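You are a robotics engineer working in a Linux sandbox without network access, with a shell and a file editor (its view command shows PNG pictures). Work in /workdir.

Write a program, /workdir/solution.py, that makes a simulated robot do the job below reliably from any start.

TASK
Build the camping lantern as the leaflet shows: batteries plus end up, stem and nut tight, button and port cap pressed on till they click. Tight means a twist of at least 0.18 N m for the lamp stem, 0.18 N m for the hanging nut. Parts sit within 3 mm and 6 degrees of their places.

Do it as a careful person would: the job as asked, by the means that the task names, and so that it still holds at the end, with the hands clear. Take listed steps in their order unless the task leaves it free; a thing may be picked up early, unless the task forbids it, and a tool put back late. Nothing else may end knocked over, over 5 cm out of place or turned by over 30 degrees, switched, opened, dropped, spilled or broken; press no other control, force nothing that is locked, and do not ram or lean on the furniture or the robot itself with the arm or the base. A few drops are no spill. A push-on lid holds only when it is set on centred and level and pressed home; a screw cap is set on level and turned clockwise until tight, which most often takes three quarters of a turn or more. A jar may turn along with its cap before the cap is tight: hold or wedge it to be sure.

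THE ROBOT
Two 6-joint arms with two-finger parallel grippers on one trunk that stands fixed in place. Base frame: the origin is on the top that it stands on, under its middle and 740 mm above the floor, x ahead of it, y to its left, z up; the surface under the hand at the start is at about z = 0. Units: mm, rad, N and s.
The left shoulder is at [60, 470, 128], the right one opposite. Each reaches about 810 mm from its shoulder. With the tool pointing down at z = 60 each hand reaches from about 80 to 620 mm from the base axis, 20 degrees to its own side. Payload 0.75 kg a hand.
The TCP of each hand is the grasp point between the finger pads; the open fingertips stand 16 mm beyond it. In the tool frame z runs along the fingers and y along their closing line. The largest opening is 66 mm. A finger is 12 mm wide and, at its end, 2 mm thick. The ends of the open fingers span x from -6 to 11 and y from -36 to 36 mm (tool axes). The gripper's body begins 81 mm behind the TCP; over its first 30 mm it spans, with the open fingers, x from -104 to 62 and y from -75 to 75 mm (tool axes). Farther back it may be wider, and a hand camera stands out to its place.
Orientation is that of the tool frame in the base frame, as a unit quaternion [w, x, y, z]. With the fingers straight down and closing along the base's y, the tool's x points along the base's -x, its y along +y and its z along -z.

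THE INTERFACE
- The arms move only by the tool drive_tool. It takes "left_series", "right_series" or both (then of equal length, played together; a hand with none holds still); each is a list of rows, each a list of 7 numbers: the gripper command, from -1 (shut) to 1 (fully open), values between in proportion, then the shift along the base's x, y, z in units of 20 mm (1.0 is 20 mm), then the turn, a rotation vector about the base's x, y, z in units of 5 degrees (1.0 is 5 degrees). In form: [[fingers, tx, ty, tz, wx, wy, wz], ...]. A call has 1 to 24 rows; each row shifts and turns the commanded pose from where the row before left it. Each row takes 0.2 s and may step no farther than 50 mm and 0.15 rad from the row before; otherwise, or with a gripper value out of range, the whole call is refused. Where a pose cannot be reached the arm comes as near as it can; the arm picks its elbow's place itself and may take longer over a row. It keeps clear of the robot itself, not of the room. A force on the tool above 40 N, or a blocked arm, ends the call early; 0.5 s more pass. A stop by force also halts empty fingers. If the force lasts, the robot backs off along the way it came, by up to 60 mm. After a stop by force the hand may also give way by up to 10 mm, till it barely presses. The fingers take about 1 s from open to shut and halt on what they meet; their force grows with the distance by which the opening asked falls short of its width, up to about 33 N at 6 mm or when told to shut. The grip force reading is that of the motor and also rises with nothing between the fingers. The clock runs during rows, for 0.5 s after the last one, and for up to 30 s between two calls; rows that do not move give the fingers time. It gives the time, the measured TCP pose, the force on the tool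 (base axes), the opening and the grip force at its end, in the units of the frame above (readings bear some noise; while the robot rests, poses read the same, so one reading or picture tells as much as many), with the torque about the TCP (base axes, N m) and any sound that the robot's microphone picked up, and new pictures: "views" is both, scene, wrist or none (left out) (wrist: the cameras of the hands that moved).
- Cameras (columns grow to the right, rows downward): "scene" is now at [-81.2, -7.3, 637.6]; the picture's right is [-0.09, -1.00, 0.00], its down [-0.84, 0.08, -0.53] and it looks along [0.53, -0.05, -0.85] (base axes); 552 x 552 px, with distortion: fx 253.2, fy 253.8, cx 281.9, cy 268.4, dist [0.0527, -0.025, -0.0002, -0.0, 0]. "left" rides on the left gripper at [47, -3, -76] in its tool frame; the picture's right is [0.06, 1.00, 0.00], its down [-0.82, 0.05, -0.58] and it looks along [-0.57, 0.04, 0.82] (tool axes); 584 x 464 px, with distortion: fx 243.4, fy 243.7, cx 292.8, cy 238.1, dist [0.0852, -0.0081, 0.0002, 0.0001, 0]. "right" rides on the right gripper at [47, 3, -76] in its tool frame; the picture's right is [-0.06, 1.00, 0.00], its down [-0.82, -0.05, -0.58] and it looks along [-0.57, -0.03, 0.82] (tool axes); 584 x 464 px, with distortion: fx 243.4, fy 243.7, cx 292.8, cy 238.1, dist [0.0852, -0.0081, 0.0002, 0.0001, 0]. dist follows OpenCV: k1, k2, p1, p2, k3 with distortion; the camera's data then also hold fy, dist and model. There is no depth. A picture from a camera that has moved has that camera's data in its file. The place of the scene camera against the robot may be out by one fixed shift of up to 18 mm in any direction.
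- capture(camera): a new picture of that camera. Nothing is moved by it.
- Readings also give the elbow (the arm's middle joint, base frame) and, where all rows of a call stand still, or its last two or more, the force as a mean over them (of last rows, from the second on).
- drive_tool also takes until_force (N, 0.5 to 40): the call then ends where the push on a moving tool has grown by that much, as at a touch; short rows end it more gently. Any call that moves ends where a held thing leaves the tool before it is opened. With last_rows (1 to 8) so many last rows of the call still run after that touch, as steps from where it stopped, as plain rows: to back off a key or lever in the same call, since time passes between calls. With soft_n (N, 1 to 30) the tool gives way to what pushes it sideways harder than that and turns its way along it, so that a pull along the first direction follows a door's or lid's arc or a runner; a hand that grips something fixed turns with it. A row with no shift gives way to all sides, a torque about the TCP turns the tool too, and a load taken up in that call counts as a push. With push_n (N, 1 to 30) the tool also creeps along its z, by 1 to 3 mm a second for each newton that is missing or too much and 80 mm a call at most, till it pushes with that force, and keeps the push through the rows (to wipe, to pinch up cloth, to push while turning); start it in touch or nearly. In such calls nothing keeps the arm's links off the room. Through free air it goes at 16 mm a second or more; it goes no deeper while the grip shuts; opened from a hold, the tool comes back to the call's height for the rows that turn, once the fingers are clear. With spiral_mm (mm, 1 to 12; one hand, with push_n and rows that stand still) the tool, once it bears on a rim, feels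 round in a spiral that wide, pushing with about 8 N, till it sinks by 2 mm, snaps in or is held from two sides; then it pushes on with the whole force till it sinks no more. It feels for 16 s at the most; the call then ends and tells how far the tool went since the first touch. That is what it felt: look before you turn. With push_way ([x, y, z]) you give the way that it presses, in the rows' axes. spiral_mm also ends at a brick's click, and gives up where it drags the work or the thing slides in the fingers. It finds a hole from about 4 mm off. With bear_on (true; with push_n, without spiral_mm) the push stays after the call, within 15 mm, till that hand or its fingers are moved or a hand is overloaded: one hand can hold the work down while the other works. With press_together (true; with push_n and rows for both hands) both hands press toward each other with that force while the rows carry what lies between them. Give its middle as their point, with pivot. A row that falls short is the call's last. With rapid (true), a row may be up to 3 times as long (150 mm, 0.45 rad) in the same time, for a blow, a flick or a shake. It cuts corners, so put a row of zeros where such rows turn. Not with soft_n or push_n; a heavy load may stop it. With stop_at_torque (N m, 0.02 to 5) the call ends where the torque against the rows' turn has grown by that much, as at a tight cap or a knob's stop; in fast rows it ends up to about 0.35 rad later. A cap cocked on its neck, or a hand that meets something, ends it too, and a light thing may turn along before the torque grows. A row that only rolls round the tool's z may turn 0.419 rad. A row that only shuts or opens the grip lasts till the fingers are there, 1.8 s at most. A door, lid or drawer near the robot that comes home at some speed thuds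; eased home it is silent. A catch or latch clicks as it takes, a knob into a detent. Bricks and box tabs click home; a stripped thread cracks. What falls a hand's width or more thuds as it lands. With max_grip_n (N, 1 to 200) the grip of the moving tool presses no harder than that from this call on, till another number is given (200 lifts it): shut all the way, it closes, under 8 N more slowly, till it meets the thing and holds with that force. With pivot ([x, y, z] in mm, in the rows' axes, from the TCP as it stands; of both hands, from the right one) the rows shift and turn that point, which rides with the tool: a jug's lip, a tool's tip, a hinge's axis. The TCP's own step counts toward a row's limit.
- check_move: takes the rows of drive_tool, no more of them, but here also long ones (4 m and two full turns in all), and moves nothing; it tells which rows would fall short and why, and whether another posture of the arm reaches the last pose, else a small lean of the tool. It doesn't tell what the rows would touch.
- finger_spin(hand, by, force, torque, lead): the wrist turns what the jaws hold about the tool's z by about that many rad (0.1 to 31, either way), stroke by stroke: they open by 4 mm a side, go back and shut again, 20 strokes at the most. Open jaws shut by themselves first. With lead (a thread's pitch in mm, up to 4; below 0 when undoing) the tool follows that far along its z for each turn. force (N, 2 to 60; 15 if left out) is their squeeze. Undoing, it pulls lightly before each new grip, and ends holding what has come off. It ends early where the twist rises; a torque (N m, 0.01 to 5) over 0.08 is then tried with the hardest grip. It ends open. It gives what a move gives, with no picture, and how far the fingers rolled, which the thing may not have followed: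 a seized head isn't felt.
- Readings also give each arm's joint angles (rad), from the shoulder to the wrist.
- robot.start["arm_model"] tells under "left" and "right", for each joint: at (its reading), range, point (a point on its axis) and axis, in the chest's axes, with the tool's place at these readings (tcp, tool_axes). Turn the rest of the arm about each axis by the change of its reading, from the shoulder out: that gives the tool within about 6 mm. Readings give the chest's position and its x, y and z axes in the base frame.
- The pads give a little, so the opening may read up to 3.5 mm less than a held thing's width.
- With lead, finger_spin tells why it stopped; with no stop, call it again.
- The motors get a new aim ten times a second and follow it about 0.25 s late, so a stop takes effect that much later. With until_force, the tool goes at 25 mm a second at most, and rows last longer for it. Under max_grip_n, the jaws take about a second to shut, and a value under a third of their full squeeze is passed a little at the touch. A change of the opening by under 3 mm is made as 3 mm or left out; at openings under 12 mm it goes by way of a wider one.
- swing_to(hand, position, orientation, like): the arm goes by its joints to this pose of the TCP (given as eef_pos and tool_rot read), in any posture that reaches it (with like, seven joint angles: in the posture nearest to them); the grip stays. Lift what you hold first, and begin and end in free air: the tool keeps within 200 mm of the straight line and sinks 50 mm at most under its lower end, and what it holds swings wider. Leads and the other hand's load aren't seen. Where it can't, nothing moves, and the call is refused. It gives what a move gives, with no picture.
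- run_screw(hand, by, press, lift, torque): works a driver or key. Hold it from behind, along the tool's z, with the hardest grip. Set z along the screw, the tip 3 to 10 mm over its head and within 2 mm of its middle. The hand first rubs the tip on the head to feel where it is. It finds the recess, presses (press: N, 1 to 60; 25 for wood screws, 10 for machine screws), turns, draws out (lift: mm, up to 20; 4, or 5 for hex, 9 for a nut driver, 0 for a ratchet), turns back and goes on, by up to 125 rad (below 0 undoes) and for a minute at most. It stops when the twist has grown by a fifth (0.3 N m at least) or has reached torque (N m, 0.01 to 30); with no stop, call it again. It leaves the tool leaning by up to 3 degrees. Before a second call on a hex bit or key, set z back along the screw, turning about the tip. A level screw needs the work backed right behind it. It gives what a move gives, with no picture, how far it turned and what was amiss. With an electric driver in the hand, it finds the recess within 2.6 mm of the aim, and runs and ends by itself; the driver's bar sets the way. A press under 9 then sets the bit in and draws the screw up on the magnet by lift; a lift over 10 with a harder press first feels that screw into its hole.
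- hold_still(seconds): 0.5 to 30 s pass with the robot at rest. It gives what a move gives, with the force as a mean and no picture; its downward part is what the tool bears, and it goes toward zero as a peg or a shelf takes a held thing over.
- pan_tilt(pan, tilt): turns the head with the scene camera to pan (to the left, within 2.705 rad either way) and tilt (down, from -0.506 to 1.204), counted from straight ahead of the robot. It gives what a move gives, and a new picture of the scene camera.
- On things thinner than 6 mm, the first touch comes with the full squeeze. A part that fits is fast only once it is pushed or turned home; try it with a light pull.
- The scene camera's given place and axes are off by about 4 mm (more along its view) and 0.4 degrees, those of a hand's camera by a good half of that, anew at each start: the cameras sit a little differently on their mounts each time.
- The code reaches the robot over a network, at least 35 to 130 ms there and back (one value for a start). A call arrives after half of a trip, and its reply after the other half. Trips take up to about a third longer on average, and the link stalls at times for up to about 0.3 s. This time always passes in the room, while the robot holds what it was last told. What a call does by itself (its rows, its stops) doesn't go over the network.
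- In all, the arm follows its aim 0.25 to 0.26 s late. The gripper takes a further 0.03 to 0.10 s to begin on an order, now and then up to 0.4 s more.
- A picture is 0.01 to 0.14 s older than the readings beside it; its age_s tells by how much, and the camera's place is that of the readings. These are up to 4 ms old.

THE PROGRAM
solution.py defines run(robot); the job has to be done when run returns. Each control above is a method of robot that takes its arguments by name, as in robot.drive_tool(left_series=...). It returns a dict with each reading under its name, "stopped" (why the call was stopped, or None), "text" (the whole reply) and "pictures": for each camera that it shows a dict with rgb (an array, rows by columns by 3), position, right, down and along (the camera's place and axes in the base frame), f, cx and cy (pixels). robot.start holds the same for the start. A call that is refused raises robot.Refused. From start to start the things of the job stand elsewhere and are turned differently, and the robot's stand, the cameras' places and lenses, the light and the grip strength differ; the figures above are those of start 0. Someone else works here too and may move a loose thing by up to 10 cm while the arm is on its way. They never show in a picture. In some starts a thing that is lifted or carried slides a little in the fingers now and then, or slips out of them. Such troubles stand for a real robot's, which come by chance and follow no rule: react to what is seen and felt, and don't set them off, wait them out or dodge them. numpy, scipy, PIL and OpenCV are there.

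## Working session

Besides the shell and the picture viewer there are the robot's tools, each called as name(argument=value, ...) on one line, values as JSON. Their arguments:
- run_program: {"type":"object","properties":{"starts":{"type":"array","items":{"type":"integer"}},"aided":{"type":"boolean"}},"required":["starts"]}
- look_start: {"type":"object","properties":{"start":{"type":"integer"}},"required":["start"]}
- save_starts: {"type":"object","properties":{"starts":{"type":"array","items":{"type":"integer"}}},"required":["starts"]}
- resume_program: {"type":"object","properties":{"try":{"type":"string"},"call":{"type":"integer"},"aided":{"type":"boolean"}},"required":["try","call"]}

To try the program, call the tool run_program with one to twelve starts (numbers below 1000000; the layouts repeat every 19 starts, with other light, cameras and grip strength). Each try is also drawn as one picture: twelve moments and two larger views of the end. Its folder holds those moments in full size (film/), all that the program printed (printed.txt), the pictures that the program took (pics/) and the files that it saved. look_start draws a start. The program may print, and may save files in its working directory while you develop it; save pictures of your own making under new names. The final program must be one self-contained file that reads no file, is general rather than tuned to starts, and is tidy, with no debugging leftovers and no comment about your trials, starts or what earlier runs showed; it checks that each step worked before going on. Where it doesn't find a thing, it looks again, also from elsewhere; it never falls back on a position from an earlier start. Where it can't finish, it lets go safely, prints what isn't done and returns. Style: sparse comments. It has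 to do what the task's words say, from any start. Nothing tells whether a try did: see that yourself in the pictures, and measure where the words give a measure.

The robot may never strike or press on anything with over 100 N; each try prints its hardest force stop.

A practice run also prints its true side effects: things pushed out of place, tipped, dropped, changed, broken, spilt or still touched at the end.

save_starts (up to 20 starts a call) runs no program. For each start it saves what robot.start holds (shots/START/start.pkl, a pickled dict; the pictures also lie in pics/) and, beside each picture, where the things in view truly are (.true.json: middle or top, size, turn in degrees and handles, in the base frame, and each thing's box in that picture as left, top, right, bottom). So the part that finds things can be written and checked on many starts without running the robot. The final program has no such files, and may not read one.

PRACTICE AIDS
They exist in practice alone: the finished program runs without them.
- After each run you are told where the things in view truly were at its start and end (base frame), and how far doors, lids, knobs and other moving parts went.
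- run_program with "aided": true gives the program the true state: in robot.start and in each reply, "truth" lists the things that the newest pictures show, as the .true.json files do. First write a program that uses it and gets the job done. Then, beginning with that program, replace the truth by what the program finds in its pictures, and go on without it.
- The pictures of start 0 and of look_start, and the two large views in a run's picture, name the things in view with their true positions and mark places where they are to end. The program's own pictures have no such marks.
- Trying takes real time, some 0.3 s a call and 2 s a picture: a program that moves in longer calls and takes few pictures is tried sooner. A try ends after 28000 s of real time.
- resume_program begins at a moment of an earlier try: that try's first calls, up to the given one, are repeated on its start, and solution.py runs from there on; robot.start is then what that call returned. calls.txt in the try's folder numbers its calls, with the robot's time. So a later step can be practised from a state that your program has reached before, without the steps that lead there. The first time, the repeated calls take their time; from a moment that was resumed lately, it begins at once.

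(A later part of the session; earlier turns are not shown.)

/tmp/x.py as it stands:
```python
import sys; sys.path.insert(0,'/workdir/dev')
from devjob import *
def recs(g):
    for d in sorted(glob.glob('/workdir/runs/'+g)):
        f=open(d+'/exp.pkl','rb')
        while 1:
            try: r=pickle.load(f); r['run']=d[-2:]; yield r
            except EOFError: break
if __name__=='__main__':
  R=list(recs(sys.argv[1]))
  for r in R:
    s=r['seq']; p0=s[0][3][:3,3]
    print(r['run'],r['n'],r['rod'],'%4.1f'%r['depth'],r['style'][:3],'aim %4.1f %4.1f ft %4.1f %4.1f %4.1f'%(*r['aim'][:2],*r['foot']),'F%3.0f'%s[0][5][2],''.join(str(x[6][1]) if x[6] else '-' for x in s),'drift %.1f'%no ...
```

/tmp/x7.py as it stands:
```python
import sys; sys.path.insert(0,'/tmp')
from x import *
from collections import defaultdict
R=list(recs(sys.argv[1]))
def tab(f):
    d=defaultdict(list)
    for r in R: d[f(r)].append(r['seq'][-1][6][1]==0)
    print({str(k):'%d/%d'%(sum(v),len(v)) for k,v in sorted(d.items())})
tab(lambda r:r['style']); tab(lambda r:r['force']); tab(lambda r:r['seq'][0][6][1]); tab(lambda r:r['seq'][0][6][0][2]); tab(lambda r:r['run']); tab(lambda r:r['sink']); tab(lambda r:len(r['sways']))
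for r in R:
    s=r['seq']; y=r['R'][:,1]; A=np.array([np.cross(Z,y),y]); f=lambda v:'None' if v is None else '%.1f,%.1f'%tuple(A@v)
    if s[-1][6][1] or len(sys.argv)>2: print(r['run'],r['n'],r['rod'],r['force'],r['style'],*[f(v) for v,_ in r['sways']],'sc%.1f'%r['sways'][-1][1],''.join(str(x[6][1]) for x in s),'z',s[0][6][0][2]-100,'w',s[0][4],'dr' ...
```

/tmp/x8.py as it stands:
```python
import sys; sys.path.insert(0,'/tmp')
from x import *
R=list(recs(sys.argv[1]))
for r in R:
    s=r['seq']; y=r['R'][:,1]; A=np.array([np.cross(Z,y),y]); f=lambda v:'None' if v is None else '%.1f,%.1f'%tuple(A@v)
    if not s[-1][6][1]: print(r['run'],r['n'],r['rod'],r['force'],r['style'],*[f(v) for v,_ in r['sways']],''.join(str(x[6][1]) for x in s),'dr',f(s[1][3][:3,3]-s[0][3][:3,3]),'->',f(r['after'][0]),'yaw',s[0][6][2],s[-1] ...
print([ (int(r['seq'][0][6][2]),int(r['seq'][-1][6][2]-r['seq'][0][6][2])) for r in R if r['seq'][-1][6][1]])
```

```bash
cd /workdir/dev; sed -i "s/r\['style'\]\[:3\]/r['style']/" /tmp/x7.py /tmp/x8.py; python /tmp/x7.py '044*' all | cut -c1-170 | head -112
```

```text
{'-1.0': '9/23', '0.0': '12/22', '1.0': '10/22', '2.0': '7/16', '3.0': '5/21'}
{'2.0': '11/37', '8.0': '32/67'}
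{'0': '20/43', '1': '23/57', '2': '0/4'}
{'100.0': '39/98', '101.0': '4/5', '102.0': '0/1'}
{'41': '11/26', '50': '9/26', '58': '15/26', '59': '8/26'}
{'0': '24/59', '1': '19/45'}
{'2': '6/11', '3': '25/65', '4': '12/28'}
41 183 0 8.0 3.0 4.4,-6.4 -1.8,0.1 -0.9,2.2 -1.9,3.5 sc1.5 122 z 0.0 w 5.5 dr 0.3,2.6 -> -2.6,5.0
41 202 0 8.0 2.0 -2.6,5.0 -0.9,-0.8 1.0,-1.3 sc1.5 133 z 0.0 w 5.2 dr 0.7,-1.1 -> -2.2,-7.0
41 216 0 8.0 -1.0 -2.2,-7.0 -0.7,-2.5 -0.5,0.2 -0.3,-1.4 sc1.5 100 z 0.0 w 5.2 dr 0.0,0.7 -> -0.3,0.7
41 244 0 2.0 3.0 -4.8,5.1 -0.3,0.7 2.3,-3.4 1.5,-2.4 sc1.6 133 z 0.0 w 5.5 dr -0.9,-0.4 -> 8.6,3.3
41 270 0 2.0 0.0 8.6,3.3 1.3,1.0 -0.2,-0.5 sc1.6 100 z 0.0 w 5.5 dr -0.8,0.4 -> -0.3,0.7
41 285 0 8.0 1.0 -4.3,-5.5 0.0,-3.0 0.3,1.4 sc1.5 033 z 0.0 w 5.2 dr -0.4,0.0 -> -1.0,-7.8
41 303 0 2.0 0.0 -1.0,-7.8 0.1,-1.3 -2.4,-0.6 0.5,-0.2 sc1.7 022 z 1.0 w 5.5 dr 0.1,0.0 -> 2.4,-4.6
41 333 0 8.0 2.0 2.4,-4.6 -1.1,0.4 -1.0,1.3 sc1.5 000 z 0.0 w 5.2 dr -1.0,1.5 -> 0.1,0.9
41 348 0 8.0 2.0 -4.3,5.5 0.3,-0.7 1.0,-2.2 sc1.5 122 z 0.0 w 5.2 dr 1.2,-0.2 -> 1.4,6.7
41 366 0 2.0 0.0 1.5,6.7 0.8,1.2 -0.2,-0.5 sc1.4 033 z 0.0 w 5.5 dr 0.0,0.2 -> 1.5,-7.6
41 384 0 2.0 1.0 1.5,-7.6 -0.1,-1.8 0.1,0.9 sc1.4 033 z 0.0 w 5.8 dr -2.4,-0.5 -> -0.1,-7.9
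41 401 0 2.0 1.0 -0.1,-7.9 0.3,-1.6 0.1,0.9 sc1.5 033 z 0.0 w 5.5 dr -0.1,0.4 -> -2.6,-7.2
41 421 0 8.0 3.0 -2.6,-7.2 0.6,1.6 1.8,2.9 sc1.4 100 z 0.0 w 5.2 dr 0.4,1.6 -> -0.3,0.7
41 508 1 8.0 3.0 8.6,1.3 -2.3,0.3 -2.7,-0.8 sc1.4 122 z 0.0 w 5.2 dr -1.5,-0.3 -> -3.8,2.7
41 522 1 8.0 -1.0 -3.8,2.7 -2.8,1.4 -0.7,-0.3 -0.1,2.2 sc1.5 133 z 0.0 w 5.2 dr -0.9,0.1 -> 5.6,6.0
41 544 1 8.0 2.0 5.6,6.1 -1.6,0.6 -1.0,-1.8 sc1.5 100 z 0.0 w 5.2 dr -0.7,-0.3 -> 0.0,0.0
41 564 1 8.0 -1.0 7.0,0.3 2.5,0.3 0.9,-0.0 sc1.5 133 z 0.0 w 5.2 dr 0.4,-0.2 -> 4.6,-6.3
41 582 1 8.0 1.0 4.6,-6.3 0.3,-1.6 -1.0,1.3 sc1.5 000 z 0.0 w 5.5 dr 0.0,1.1 -> -0.7,0.6
41 599 1 8.0 2.0 5.0,4.9 -1.3,-1.9 sc1.4 100 z 0.0 w 5.2 dr 0.5,-0.4 -> -0.2,0.4
41 610 1 2.0 3.0 6.3,-3.0 -1.6,0.6 -5.0,1.2 -1.7,1.8 sc1.6 000 z 1.0 w 5.5 dr -0.1,1.4 -> 0.2,0.5
41 639 1 2.0 3.0 -3.0,6.3 -1.3,-1.0 1.9,-3.1 sc1.5 222 z 0.0 w 5.5 dr 0.0,-1.2 -> 1.9,-3.1
41 656 1 8.0 0.0 1.9,-3.1 0.1,-1.3 -0.2,-0.5 sc1.6 100 z 0.0 w 5.2 dr -0.4,-0.4 -> -0.2,0.4
41 673 1 2.0 -1.0 -3.8,5.9 -2.3,2.0 -0.2,0.4 sc1.5 000 z 0.0 w 5.5 dr -0.2,0.4 -> 0.2,0.5
41 691 1 8.0 -1.0 -6.5,2.5 -3.9,0.8 -1.0,1.3 -1.1,0.4 sc1.5 033 z 0.0 w 5.2 dr 1.9,0.2 -> -7.0,-3.8
41 713 1 8.0 3.0 -7.1,-3.8 0.7,0.3 3.1,1.0 sc1.4 122 z 0.0 w 5.2 dr 0.8,0.8 -> 4.1,0.6
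41 730 1 8.0 -1.0 4.1,0.6 2.8,-1.3 1.3,0.2 sc1.5 100 z 0.0 w 5.2 dr -0.7,0.7 -> -0.5,0.2
50 98 0 8.0 2.0 6.1,-3.3 -2.5,0.4 -0.6,1.0 -1.7,1.3 sc1.4 033 z 0.0 w 5.2 dr 0.1,-0.2 -> 7.1,1.4
50 124 0 8.0 3.0 7.1,1.4 -3.0,-0.4 sc1.5 122 z 0.0 w 5.2 dr 0.0,-0.0 -> -4.9,0.4
50 135 0 8.0 1.0 -4.9,0.3 -0.7,-0.4 0.7,0.4 sc1.5 133 z 0.0 w 5.2 dr 1.5,0.6 -> 6.5,-3.1
50 151 0 2.0 3.0 6.5,-3.0 -2.2,0.5 -3.9,1.8 -2.4,0.9 sc1.5 133 z 0.0 w 5.6 dr 0.1,-0.3 -> -9.4,0.8
50 172 0 8.0 0.0 -9.4,0.8 -0.9,-0.1 0.4,-0.7 sc1.4 000 z 0.0 w 5.2 dr 0.3,0.1 -> -0.6,1.0
50 189 0 2.0 2.0 -0.6,7.0 -0.3,-0.2 -0.2,-2.0 sc1.6 100 z 0.0 w 5.6 dr 0.1,-0.1 -> -0.8,1.4
50 207 0 8.0 1.0 5.3,-4.5 -0.1,-1.4 -0.5,0.1 sc1.5 100 z 0.0 w 5.2 dr -0.3,0.9 -> -1.3,0.6
50 222 0 8.0 0.0 0.6,7.0 -0.2,2.7 -0.2,0.3 sc1.4 033 z 0.0 w 5.2 dr 0.6,-1.4 -> 5.0,-5.4
50 237 0 8.0 0.0 5.0,-5.4 -1.4,0.1 -0.2,0.3 sc1.5 100 z 1.0 w 5.2 dr -0.3,-0.7 -> -0.8,1.4
50 255 0 2.0 0.0 2.5,6.5 -1.4,2.4 1.1,-0.3 0.2,-0.3 sc1.5 100 z 0.0 w 5.6 dr 0.9,-1.6 -> -0.8,2.3
50 276 0 8.0 -1.0 0.7,7.0 -1.0,2.6 -0.6,1.0 sc1.6 133 z 0.0 w 5.2 dr 1.8,-1.3 -> 7.5,3.8
50 297 0 8.0 1.0 7.5,3.8 0.1,1.4 -1.7,-1.0 -1.4,-0.8 sc1.5 111 z 0.0 w 5.2 dr 0.4,-0.9 -> -1.0,-1.5
50 329 0 2.0 3.0 -2.8,6.4 -0.1,0.9 -0.0,-2.3 1.3,-3.0 sc1.4 222 z 0.0 w 5.9 dr -0.8,-0.0 -> 1.6,-2.8
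50 409 1 8.0 1.0 4.6,-5.3 -0.1,-1.4 -0.6,1.0 sc1.4 033 z 0.0 w 5.2 dr -0.1,0.8 -> 7.5,-3.6
50 426 1 8.0 0.0 7.5,-3.6 -0.1,-1.4 0.3,0.2 sc1.5 033 z 0.0 w 5.2 dr -0.0,0.2 -> -4.4,-6.1
50 445 1 8.0 2.0 -4.4,-6.1 -0.3,-0.2 2.1,2.1 0.5,1.6 sc1.4 033 z 0.0 w 5.2 dr -0.1,0.1 -> -2.5,-6.9
50 464 1 2.0 -1.0 -2.5,-6.9 -2.0,-2.1 0.8,-1.4 -1.0,-0.6 sc1.6 133 z 0.0 w 5.6 dr -0.3,0.3 -> 3.6,-7.2
50 484 1 8.0 0.0 3.6,-7.1 -0.4,-1.6 0.2,-0.3 sc1.4 000 z 0.0 w 5.2 dr 0.5,0.1 -> -0.2,1.2
50 499 1 8.0 0.0 3.5,-6.1 1.6,0.4 0.1,0.5 sc1.4 000 z 0.0 w 5.2 dr 0.3,0.1 -> 0.8,0.9
50 512 1 2.0 0.0 -6.9,1.2 -2.5,0.4 0.0,0.0 sc1.5 022 z 0.0 w 5.6 dr 0.4,0.8 -> -2.6,5.4
50 524 1 2.0 1.0 -2.6,5.4 0.0,-0.9 sc1.6 133 z 0.0 w 5.6 dr 0.0,0.1 -> -4.1,-6.5
50 536 1 8.0 2.0 -4.1,-6.5 0.9,0.1 0.6,1.3 sc1.5 033 z 0.0 w 5.2 dr 0.9,2.8 -> -3.8,-6.3
50 550 1 2.0 -1.0 -3.7,-6.3 -2.5,-0.5 -0.5,-0.7 sc1.5 133 z 0.0 w 5.6 dr -0.7,-0.0 -> -6.6,-3.8
50 568 1 2.0 1.0 -6.6,-3.8 -1.0,-0.6 1.0,0.6 sc1.6 000 z 0.0 w 5.6 dr 0.0,0.4 -> 0.5,0.7
50 583 1 2.0 2.0 -6.3,-3.1 -0.9,-0.1 1.7,1.0 sc1.6 000 z 0.0 w 5.6 dr 0.2,0.1 -> 0.5,0.7
50 598 1 2.0 -1.0 4.5,5.3 1.5,3.7 0.1,0.5 sc1.5 033 z 0.0 w 5.6 dr -0.2,-0.6 -> 4.4,-6.7
58 91 0 8.0 0.0 -1.1,6.9 -0.9,2.4 -0.4,0.4 sc1.4 122 z 0.0 w 5.2 dr 0.4,-0.1 -> 1.4,5.7
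58 109 0 8.0 0.0 1.3,5.7 1.1,1.3 0.8,-0.4 0.4,-0.8 sc1.5 000 z 0.0 w 5.2 dr 0.3,-0.1 -> 1.2,0.1
58 134 0 8.0 0.0 -2.7,6.4 -0.9,3.2 -0.0,0.4 sc1.5 100 z 0.0 w 5.2 dr 0.6,0.1 -> 1.6,0.5
58 152 0 8.0 -1.0 6.0,-3.6 3.2,0.1 0.0,-0.4 1.2,-0.8 sc1.6 000 z 0.0 w 5.5 dr -0.5,0.3 -> 1.2,0.0
58 182 0 2.0 -1.0 -3.4,-6.1 -3.9,-2.5 -0.4,-0.4 sc1.6 122 z 0.0 w 5.8 dr 1.1,-0.5 -> 0.6,5.6
58 197 0 8.0 3.0 0.6,5.6 1.2,-1.2 -0.7,-3.2 sc1.5 133 z 0.0 w 5.5 dr -0.3,0.5 -> 5.3,7.8
58 216 0 8.0 1.0 5.4,7.8 1.2,-0.4 -0.8,-1.2 sc1.3 100 z 0.0 w 5.5 dr -0.5,0.5 -> 0.8,0.0
58 235 0 8.0 0.0 2.4,6.6 1.5,4.0 0.8,0.0 -0.8,0.4 sc1.4 100 z 0.0 w 5.5 dr 1.0,-0.2 -> 1.2,-0.4
58 258 0 8.0 1.0 6.8,-1.6 1.6,0.0 -0.4,0.8 sc1.4 133 z 0.0 w 5.5 dr -0.4,0.5 -> -4.9,5.1
58 274 0 8.0 1.0 -4.9,5.1 None sc1.2 000 z 0.0 w 5.5 dr -1.1,-1.7 -> 1.2,0.0
58 287 0 8.0 3.0 -0.7,6.9 0.4,-0.4 None sc1.2 100 z 0.0 w 5.8 dr -0.2,0.5 -> 1.2,0.4
58 310 0 2.0 1.0 6.9,0.9 None sc1.2 000 z 0.0 w 6.4 dr -0.4,0.2 -> 1.2,0.0
58 322 0 2.0 1.0 0.3,7.0 None sc1.2 233 z 0.0 w 5.8 dr -0.4,0.2 -> 1.9,8.8
58 405 1 2.0 2.0 2.3,6.6 -1.3,0.0 -0.8,-1.5 sc1.6 122 z 0.0 w 5.8 dr 0.5,-0.2 -> -3.7,-1.6
58 419 1 8.0 -1.0 -3.7,-1.6 -3.2,-0.6 -0.6,-0.6 sc1.5 033 z 0.0 w 5.2 dr -0.0,0.4 -> -8.3,-1.7
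58 435 1 2.0 3.0 -8.2,-1.8 0.5,1.0 3.6,0.7 sc1.6 133 z 0.0 w 5.5 dr -0.0,0.4 -> -7.9,3.8
58 454 1 8.0 -1.0 -7.9,3.8 -2.4,0.9 -1.0,0.5 sc1.6 000 z 0.0 w 5.2 dr 0.2,0.6 -> 0.0,0.0
58 470 1 2.0 1.0 -0.3,7.0 -0.6,1.9 -0.8,-1.5 -1.1,-0.4 sc1.6 000 z 1.0 w 5.5 dr -0.1,0.3 -> -0.2,0.8
58 505 1 8.0 0.0 5.4,-4.4 2.2,-3.1 0.0,0.0 sc1.4 000 z 0.0 w 5.2 dr 0.0,0.2 -> -0.9,0.1
58 520 1 8.0 -1.0 7.0,-0.2 2.8,-0.8 0.8,0.2 sc1.6 100 z 0.0 w 5.2 dr -0.0,0.4 -> -1.0,0.5
58 536 1 8.0 1.0 -0.8,7.0 -1.4,0.4 0.7,-1.0 sc1.5 100 z 0.0 w 5.2 dr 0.1,0.4 -> -0.6,0.6
58 549 1 8.0 3.0 -6.8,1.6 -0.3,-0.5 3.4,-0.2 sc1.6 222 z 0.0 w 5.2 dr 0.0,0.3 -> 3.7,0.3
58 567 1 8.0 -1.0 3.7,0.3 3.8,-0.1 0.8,0.2 sc1.6 122 z 0.0 w 5.2 dr 0.0,0.3 -> -3.6,-4.5
58 575 1 8.0 1.0 -3.6,-4.5 -2.5,0.0 1.8,1.0 0.6,0.6 sc1.5 100 z 0.0 w 5.2 dr 0.0,0.2 -> -0.9,0.1
58 591 1 8.0 2.0 6.5,2.5 -0.1,0.4 -1.9,-0.6 sc1.6 000 z 0.0 w 5.2 dr 0.0,0.3 -> -1.4,0.4
58 607 1 8.0 1.0 0.9,-6.9 -0.2,0.8 sc1.5 011 z 0.0 w 5.2 dr 0.0,0.2 -> -5.2,0.5
59 136 0 8.0 1.0 -6.5,-2.0 -1.1,-0.4 1.0,0.7 sc1.4 022 z 0.0 w 5.5 dr -0.2,-0.1 -> -0.6,-3.5
59 153 0 8.0 3.0 -0.6,-3.5 -1.6,1.2 1.5,3.4 0.1,3.8 sc1.3 100 z 0.0 w 5.3 dr -0.5,-0.1 -> 0.7,1.9
59 172 0 8.0 -1.0 5.0,-4.9 -0.5,-2.3 1.0,-0.5 sc1.6 100 z 1.0 w 5.5 dr -0.4,-1.0 -> 0.1,0.9
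59 194 0 2.0 -1.0 5.1,4.8 2.3,2.0 1.2,1.6 0.6,0.6 sc1.5 033 z 0.0 w 5.5 dr 0.2,-0.2 -> 9.0,4.9
59 217 0 8.0 -1.0 9.0,4.8 0.9,1.1 sc1.5 100 z 0.0 w 5.3 dr -0.0,0.4 -> 0.1,0.9
59 226 0 8.0 3.0 2.9,6.4 -0.0,-1.3 -0.8,-2.8 sc1.4 122 z 0.0 w 5.3 dr 0.6,-2.2 -> 4.1,-3.8
59 243 0 8.0 3.0 4.1,-3.7 -3.8,1.3 -0.6,1.9 -1.5,2.0 sc1.4 100 z 0.0 w 5.3 dr -0.7,-0.1 -> 0.5,1.0
59 266 0 8.0 1.0 -7.0,-0.5 -1.1,-0.4 1.0,-0.5 sc1.5 033 z 0.0 w 5.3 dr -0.7,-0.1 -> 1.2,-7.6
59 285 0 8.0 -1.0 1.2,-7.6 -0.1,-0.9 sc1.5 133 z 0.0 w 5.3 dr 0.0,-0.4 -> 5.3,-5.9
59 297 0 2.0 1.0 5.2,-5.9 -2.0,-0.2 0.5,1.0 -0.2,0.8 sc1.6 000 z 0.0 w 5.5 dr -0.7,0.1 -> 0.5,1.0
59 314 0 2.0 3.0 2.8,6.4 -0.9,0.1 -0.8,-2.8 sc1.6 133 z 0.0 w 5.5 dr 1.4,-0.9 -> 8.4,-2.7
59 329 0 2.0 0.0 8.5,-2.7 0.8,-1.0 0.6,0.6 -4.6,-0.2 sc1.6 033 z 2.0 w 5.8 dr -0.4,0.1 -> 7.2,6.2
59 355 0 2.0 -1.0 7.2,6.2 1.5,0.5 sc1.4 000 z 0.0 w 5.5 dr -0.3,-0.0 -> 0.1,0.9
59 420 1 8.0 0.0 -2.3,-3.3 -0.7,-1.9 0.4,1.4 -0.1,-0.9 sc1.5 100 z 0.0 w 5.3 dr -0.1,-0.3 -> 0.5,1.0
59 443 1 2.0 0.0 6.0,3.6 1.8,2.2 0.1,-0.4 sc1.5 111 z 0.0 w 5.5 dr 0.4,0.2 -> -0.0,-2.5
59 463 1 8.0 -1.0 -2.3,6.6 -0.4,4.1 -0.9,0.1 -0.2,0.8 sc1.5 033 z 0.0 w 5.3 dr -0.0,0.1 -> -3.8,8.0
59 485 1 8.0 2.0 -3.8,8.0 -1.0,-0.7 1.4,-1.7 sc1.6 133 z 0.0 w 5.3 dr -0.6,-1.9 -> 7.9,-1.3
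59 501 1 8.0 2.0 7.9,-1.3 -1.5,0.8 sc1.5 000 z 0.0 w 5.3 dr 0.1,0.0 -> -0.2,0.8
59 513 1 2.0 0.0 1.0,6.9 0.5,1.0 -0.9,0.1 -0.4,-0.1 sc1.6 033 z 0.0 w 5.5 dr 0.1,0.1 -> 0.2,8.9
59 529 1 2.0 2.0 0.1,8.9 -0.4,-0.1 0.6,-1.9 sc1.6 133 z 0.0 w 5.8 dr -0.3,-0.8 -> -2.5,9.3
59 550 1 2.0 3.0 -2.4,9.3 -0.5,-1.0 0.2,-3.3 sc1.6 133 z 0.0 w 5.5 dr 0.3,-2.0 -> 6.1,4.8
59 567 1 8.0 3.0 6.1,4.8 -0.4,-0.1 -2.7,-2.1 sc1.5 122 z 0.0 w 5.3 dr 0.1,0.4 -> 3.2,6.0
59 583 1 8.0 2.0 3.2,6.0 -0.1,0.4 -1.1,-2.0 sc1.4 122 z 0.0 w 5.3 dr 0.0,0.2 -> -2.1,-4.0
59 606 1 2.0 3.0 -2.1,-4.0 1.7,1.4 1.7,2.6 sc1.6 122 z 0.0 w 5.5 dr 0.1,0.1 -> 3.5,4.9
59 619 1 8.0 -1.0 3.5,4.9 1.8,3.5 0.1,0.9 sc1.3 033 z 0.0 w 5.3 dr 0.1,0.1 -> 0.6,-7.3
59 639 1 2.0 0.0 0.6,-7.4 -0.9,-1.1 0.6,0.6 -0.6,-0.6 sc1.5 133 z 0.0 w 5.5 dr -0.8,-0.6 -> 3.4,-6.9
```

```bash
cd /workdir; cat src/g_skills.py
```

```text
# ---------------------------------------------------------------- handling

GRIPS = {  # height on the thing when it stands and when it lies, width there, squeeze
    'base': (62, 0, 8, 200), 'button': (14, 12, 25, 25), 'cap': (14, 11, 18, 10), 'battery': (43, 41, 26, 200),
    'cover': (38, 0, 50, 200), 'stem': (60, 55, 25, 200), 'seal': (12.5, 0, 4.5, 200), 'diffuser': (62, 58, 36, 15),
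    'globe': (96, 96, 56, 20), 'rod': (147, 145, 6, 200), 'reflector': (19.5, 0, 29, 200), 'hood': (36, 0, 44, 200),
    'nut': (14, 16, 33, 200)}
ASIDE = {'stem': (1.8, 0, 0), 'nut': (1.8, 0, 0), 'seal': (3, 27.8, 0)}
LENGTHS = {'battery': 50, 'button': 18, 'cap': 16, 'nut': 46}  # of what can be gripped by its ends


def grip_point(thing):
    return Z * (LENGTHS[thing.kind] / 2 if thing.endwise else GRIPS[thing.kind][int(thing.lies)])


def grip_width(thing):
    return LENGTHS[thing.kind] if thing.endwise else GRIPS[thing.kind][2]


def grip(kind, point, azimuth, pitch):
    """The tool pose that holds a thing with this point on its axis; the seal is held by its wall."""
    return tool_at(np.maximum(point, (-np.inf, -np.inf, 10)) + heading(azimuth) @ ASIDE.get(kind, (0, 0, 0)), azimuth, pitch)


class Handler(Lookout):
    """Taking things up and setting them down."""

    def effort(self, arm, T, rise, width, cloud):
        """How awkward it is to come down to a tool pose from rise above it. After failures, chance has a say."""
        path = [arm.joints(shifted(T, Z * h)) for h in np.linspace(0, rise, int(rise / 25) + 2)]
        gap = all(q is not None for q in path) and min(arm.clearance(q, cloud, width) for q in path)
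        if gap <= 2:
            return np.inf
        elbow, wrist = np.min(path, 0)[[2, 4]]
        return 20 / min(gap, 25) + 0.3 / min(wrist, 0.8) + 0.5 / (elbow - 0.35) + abs(path[0][5]) / 2.6 \
            + self.failures * self.chance.uniform(0, 0.7)

    def azimuths(self, arm, point):
        return self.base.yaw + (round((arm.outward(point) - self.base.yaw) / (15 * DEG)) + np.arange(-11, 12)) * 15 * DEG

    def taking(self, arm, thing, azimuth, pitch, cloud, T):
        """The effort to grip the thing at T."""
        point = carry(T, grip_point(thing))
        return self.effort(arm, grip(thing.kind, point, azimuth, pitch), self.overhead(thing) + 50, grip_width(thing) + 16, cloud)

    def overhead(self, thing):
        """How far above their grip the fingers are clear of the thing."""
        top = GRIPS[thing.kind][2] / 2 if thing.lies else thing.shape.height - grip_point(thing)[2]
        return top + 10

    def make_way(self, arm, point):
        if norm((self.other(arm).at - point)[:2]) < 250:
            self.park(self.other(arm))

    def pick(self, arm, thing, azimuth, pitch):
        clear, point, yaw = self.overhead(thing), grip_point(thing), thing.yaw

        def above(rise):
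            T = grip(thing.kind, carry(thing.pose(), point), azimuth + (thing.yaw - yaw) * thing.lies, pitch)
            return shifted(T, Z * rise)
        self.make_way(arm, thing.at)
        arm.opening = grip_width(thing) + 16
        back = shifted(above(clear + 50), -70 * np.sin(max(pitch, 0)) * level(azimuth))
        arm.travel(back if self.effort(arm, back, 0, 66, arm.obstacles()) < 8 else above(clear + 50))
        self.follow(arm, thing)
        arm.line(above(clear + 14))
        self.follow(arm, thing)
        arm.settle(above(clear + 3), within=2)
        arm.line(above(4), rest=3)
        self.look(arm, thing)
        arm.settle(above(0), within=0.7)
        thing.rest, thing.source = np.eye(4) if thing.parent else thing.pose(), (thing.parent, thing.relative())
        self.close(arm, thing)
        if thing is not self.base:
            arm.shift(Z * 60)
            self.look(arm, thing)

    def close(self, arm, thing):
        width = grip_width(thing)
        arm.set_jaws(0, GRIPS[thing.kind][3])
        if not max(width - 6, 1) < arm.width < width + 3:
            arm.set_jaws(width + 16)
            raise Trouble(f'the {thing.kind} is not in the grip')
        if thing.lies:  # the jaws turn it square
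            turn, point = wrap(4 * (bearing(arm.pose()[:3, 1]) - thing.yaw)) / 4, grip_point(thing)
            thing.local = thing.local @ frame(point, rot(thing.local[2, :3] * turn)) @ frame(-point)
        thing.pass_to(arm, np.array([0.3, 2, 0.3, 0.01, 0.01, 0.01]), PAD)
        thing.pin(grip_point(thing), arm, Y, -ASIDE.get(thing.kind, (0, 0))[1], 0.3)
        arm.load, arm.held_width, thing.fitted = thing, arm.width, False

    def holding(self, arm, foot, azimuth):
        """The tool pose that stands the held thing upright with its foot at the given point."""
        T = inv(arm.load.relative())
        return upright(*foot, azimuth + PI / 2 - bearing(T[:3, 1])) @ T

    def release(self, arm, by=11):
        """Slacken the grip before opening it, so that the thing gets no kick."""
        thing, arm.load = arm.load, None
        if thing.held:
            thing.put(None, thing.pose(), np.zeros(6))
        arm.set_jaws(0, 1)
        arm.set_jaws(grip_width(thing) + (6 if thing.kind == 'seal' else by), 1)
        arm.drive([], max_grip_n=200)
        thing.endwise = False

    def hindering(self, thing, margin, *poses):
        """What lies within margin of the thing at or between these poses; None stands for the robot itself."""
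        sides = ConvexHull(np.vstack([carry(T, thing.shape.cloud)[:, :2] for T in poses])).equations
        clouds = {t: carry(t.pose(), t.shape.cloud) for t in self.things if t.known and thing not in (t, t.parent)}
        return [t for t, cloud in {None: np.vstack(FIXTURES), **clouds}.items()
                if ((cloud[:, :2] @ sides[:, :2].T + sides[:, 2]).max(1) < margin).any()]

    def drag(self, arm, T):
        """Slide the held base, which is too heavy to lift, to the pose T."""
        try:
            for _ in range(3):
                arm.line(shifted(T, Z) @ inv(self.base.relative()), step=8)
        finally:
            arm.relax()
            self.release(arm, 24)
            self.base.put(None, upright(*self.base.at[:2], 0, self.base.yaw), 4 * JOSTLE)
            arm.shift(Z * 80)
            self.park(arm)
            self.base.found = False

    def set_down(self, arm, T):
        """Put the held thing down in the pose T."""
        thing = arm.load
        self.make_way(arm, T[:3, 3])
        arm.travel(shifted(T, Z * 60) @ inv(thing.relative()))
        self.look(arm, thing)
        arm.feed(shifted(T, Z * (35 if thing.kind == 'rod' else 12)) @ inv(thing.relative()), thing.relative()[:3, 3], 20)
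        arm.feed(shifted(T, Z * -8) @ inv(thing.relative()), thing.relative()[:3, 3], 3, give=4)
        self.release(arm, 16)
        thing.put(None, T, 4 * JOSTLE * (1, 1, 1, 1, 1, thing.lies), thing.middle)
        arm.shift(Z * (self.overhead(thing) + 30))

    def lay_aside(self, arm):
        """Put the held thing back into the rack, or down on the nearest free place."""
        thing, cloud = arm.load, arm.obstacles(alone=True)
        if thing.source[0] is self.rack:
            self.set_down(arm, self.rack.pose() @ thing.source[1])
            return thing.put(*thing.source, JOSTLE)
        for T in self.places(thing, range(0, 360, 30)):
            if not self.hindering(thing, 20, T) and self.effort(arm, T @ inv(thing.relative()), 60, 66, cloud) < 8:
                return self.set_down(arm, T)
        raise Trouble(f'no room for the {thing.kind}')

    def grips(self, arm, thing, cloud):
        """The cost, azimuth and pitch of each way in which an arm can take a thing up."""
        square = thing.yaw + thing.endwise * PI / 2
        azimuths = square + np.radians([0, -20, 20, 180, 160, 200]) if thing.lies else self.azimuths(arm, thing.at)
        for azimuth, pitch in itertools.product(azimuths, np.arange(-40, 61, 10) * DEG):
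            if (cost := self.taking(arm, thing, azimuth, pitch, cloud, thing.pose())) < np.inf:
                yield cost + 2 * abs(pitch) + 10 * thing.lies * abs(np.sin(azimuth - square)), azimuth, pitch

    def move(self, thing, goals):
        """Bring the thing to the first of these poses that an arm can reach. False if there is no way."""
        clouds = {arm: arm.obstacles([thing], alone=True) for arm in self.arms}
        for thing.endwise in (False, thing.lies and thing.kind in LENGTHS):
            if grips := [(arm, *way) for arm in self.arms for way in self.grips(arm, thing, clouds[arm])]:
                break
        for T in itertools.islice(goals, 40 * bool(grips)):
            turn = rotvec(T[:3, :3] @ thing.pose()[:3, :3].T)[2]
            pull = unit(T[:3, 3] - thing.at) * (thing is self.base)  # best borne by a pad, not by friction
            costs = [cost + self.taking(arm, thing, azimuth + turn, pitch, clouds[arm], T) + abs(level(azimuth) @ pull)
                     for arm, cost, azimuth, pitch in grips]
            if min(costs) < np.inf:
                arm, _, azimuth, pitch = grips[np.argmin(costs)]
                self.pick(arm, thing, azimuth, pitch)
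                (self.drag if thing is self.base else self.set_down)(arm, T)
                self.survey()
                return True
        thing.endwise = False
        return False

    def shoves(self, thing, distance):
        """The ways to push a thing into the open with the shut fingertips: an arm and its poses at start and end."""
        own, middle = carry(thing.pose(), thing.shape.cloud), thing.middle * (1, 1, 0)
        clouds = {arm: arm.obstacles([thing], alone=True) for arm in self.arms}
        around = cKDTree(clouds[self.arms[0]])

        def room(way):
            return np.minimum([around.query(own + way * d)[0].min() for d in np.linspace(0, distance, 6)], 30)
        ways = [way for way in level(np.arange(0, 360, 15) * DEG) if room(way).min() > min(room(way)[0] - 4, 10)]
        for way in sorted(ways, key=lambda way: norm(middle + way * distance - 300 * X) - room(way).sum()):
            rear = middle + way * ((own - middle) @ way).min() + 4 * Z
            for pitch, arm in itertools.product(np.radians([0, 25, -15, -30, 50, -40]), self.arms):
                for R in (heading(azimuth, pitch) for azimuth in self.azimuths(arm, middle)):
                    start, end = (frame(rear + way * d - R @ (3, 0, 14), R) for d in (-12, distance - 5))
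                    if self.effort(arm, start, 50, 0, np.vstack([clouds[arm], own])) < np.inf \
                            and self.effort(arm, end, 50, 0, clouds[arm]) < np.inf:
                        yield arm, start, end

    def shove(self, thing, distance=45):
        """Push a thing away from what hems it in. False if there is no way."""
        was, (arm, start, end) = thing.middle, next(self.shoves(thing, distance), [None] * 3)
        if arm:
            self.make_way(arm, was)
            arm.opening = 20
            arm.travel(shifted(start, Z * 50))
            self.follow(arm, thing)
            arm.set_jaws(0)
            arm.feed(shifted(start, thing.middle - was), PAD, 12)
            arm.line(shifted(end, thing.middle - was), step=3)
            way, thing.tumbled = unit((end - start)[:3, 3]), thing.kind in TOPPLING
            thing.put(None, shifted(thing.pose(), way * (distance - 5)), 8 * JOSTLE)
            arm.shift(Z * 50 - 10 * way)
        return bool(arm)

    def clear_away(self, thing, distance, *poses):
        """Move a loose part to a free place at a distance from these poses."""
        if thing.tumbled:
            self.hunt(thing)
        distant = (T for T in self.places(thing) if min(apart(T, P)[0] for P in poses) > distance + thing.shape.radius)
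        return self.move(thing, (T for T in distant if not self.hindering(thing, 35, T)))

    def places(self, thing, turns=(0,), step=20):
        """Poses of the thing all over the middle of the table, the nearest first."""
        rest = thing.rest if thing.parent else thing.pose()
        spots = sorted(grid(range(130, 460, step), range(-360, 361, step), [rest[2, 3]]), key=lambda p: norm(p - thing.at))
        return (frame(p, rot(Z * turn * DEG) @ rest[:3, :3]) for p in spots for turn in turns)

    def screened(self, arm, T, point, margin):
        """Whether a thing hides the point from the camera of the arm at T."""
        sight = [point, carry(T, arm.camera.relative()[:3, 3])]
        rays = [(t.shape, *carry(inv(t.pose()), sight)) for t in self.things if t.known and not t.held]
        return any(shape.hides(p[None], eye, margin)[0] for shape, p, eye in rays)

    def post(self, arm, point, work, across=None):
        """Put the idle hand, clear of the other's poses of work, where it sees the point square to a direction."""
        across = np.cross(Z, work[0][:3, 1]) if across is None else across
        worker, best, chosen = self.other(arm), np.inf, None
        cloud = np.vstack([arm.obstacles()] + [worker.cloud(inverse(worker.shoulder, T, False)) for T in work]
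                          + [carry(T @ worker.load.relative(), worker.load.shape.cloud) for T in work if worker.load])
        for distance, pitch, turn in itertools.product((170, 200, 240), range(70, 0, -10), range(-60, 61, 20)):
            R = heading(arm.outward(point) + turn * DEG, pitch * DEG)
            T = arm.facing(point, distance, R)
            q = arm.joints(T)
            cost = abs(turn) / 6 + abs(pitch - 45) + distance / 2 + 120 * (1 - abs(R[:, 1] @ across))
            if cost < best and q is not None and q[4] > 0.35 and T[2, 3] > 50 and arm.clearance(q, cloud, 66) > 25:
                if (cost := cost + 60 * self.screened(arm, T, point + 15 * Z, 3)) < best:
                    best, chosen = cost, T
        if chosen is None:
            return self.park(arm)
        arm.opening = 66
        arm.travel(chosen)

    def hover(self, point, distance, axis=np.zeros(3)):
        """A hand's view of the point, if possible a free one from above and square to the given axis."""
        best, chosen = np.inf, None
        for arm in self.arms:
            cloud = arm.obstacles(alone=True)
            for azimuth, pitch in itertools.product(self.azimuths(arm, point), (10, 0, 25, 40, -20)):
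                T = arm.facing(point, distance, heading(azimuth, pitch * DEG))
                cost = abs(pitch - 10) / 30 + 4 * abs(level(azimuth) @ axis)
                if cost < best and (cost := cost + self.effort(arm, T, 0, 66, cloud)) < best:
                    if (cost := cost + 5 * self.screened(arm, T, point + 10 * Z, 8)) < best:
                        best, chosen = cost, (arm, T)
        if chosen:
            arm, T = chosen
            arm.opening = 66
            with contextlib.suppress(NoWay):
                self.park(self.other(arm))
                arm.travel(T)
                return self.look(arm)[0]

    def examine(self, thing):
        """Look closely at how a thing rests, and turn it on its side if it is upside down. False if it isn't there."""
        for _ in range(3):
            thing.found = False
            view = self.hover(thing.middle, 125 + 1.3 * thing.shape.span, thing.pose()[:3, 2] * thing.lies)
            if not view or not self.find(view, thing, 60):
                return False
            wrong = self.world.wrong_way_round(view, thing)
            if wrong and not thing.lies:
                self.lay_over(thing)
            elif wrong is not None:
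                if wrong:
                    thing.swap_ends()
                thing.tumbled = False
                return True
        raise Trouble(f'the ends of the {thing.kind} cannot be told apart')

    def hunt(self, thing):
        """Search with the hands' cameras, first where the thing was last seen and then all over the table."""
        thing.tumbled, last = True, thing.middle * (1, 1, 0)
        if thing.found and self.examine(thing):
            return
        for spot in [last] + sorted(grid((120, 340, 560), (-450, -170, 170, 450), [0]), key=lambda p: norm(p - last)):
            view = self.hover(spot, 330)
            if view and self.find(view, thing) and self.examine(thing):
                return
        raise Trouble(f'the {thing.kind} is nowhere to be seen')

    def lay_over(self, thing, pitch=55 * DEG):
        ways = [(self.taking(arm, thing, azimuth, pitch, arm.obstacles([thing], alone=True), thing.pose()), arm, azimuth)
                for arm in self.arms for azimuth in self.azimuths(arm, thing.at)]
        cost, arm, azimuth = min(ways, key=lambda way: way[0])
        if cost == np.inf:
            return self.move(thing, (T for T in self.places(thing, step=60) if not self.hindering(thing, 70, T)))
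        thing.tumbled = False
        self.pick(arm, thing, azimuth, pitch)
        thing.tumbled = True
        thing.rest = frame(Z * thing.shape.radius, heading(azimuth, pitch - PI / 2) @ thing.relative()[:3, :3])
        self.lay_aside(arm)

    def calibrate(self, arm):
        """Look at the base from several sides, which shows the errors of the arm's joints."""
        self.survey()
        for turn, height in ((0, 200), (-70, 150), (70, 150)):
            azimuth = arm.outward(self.base.at) + turn * DEG
            for pitch in np.arange(0, 60, 10) * DEG:
                T = tool_at(self.base.at + Z * height - 40 * level(azimuth), azimuth, pitch)
                if self.effort(arm, T, 0, 66, arm.obstacles()) < 3:
                    arm.travel(T)
                    self.follow(arm, self.base)
                    break
```

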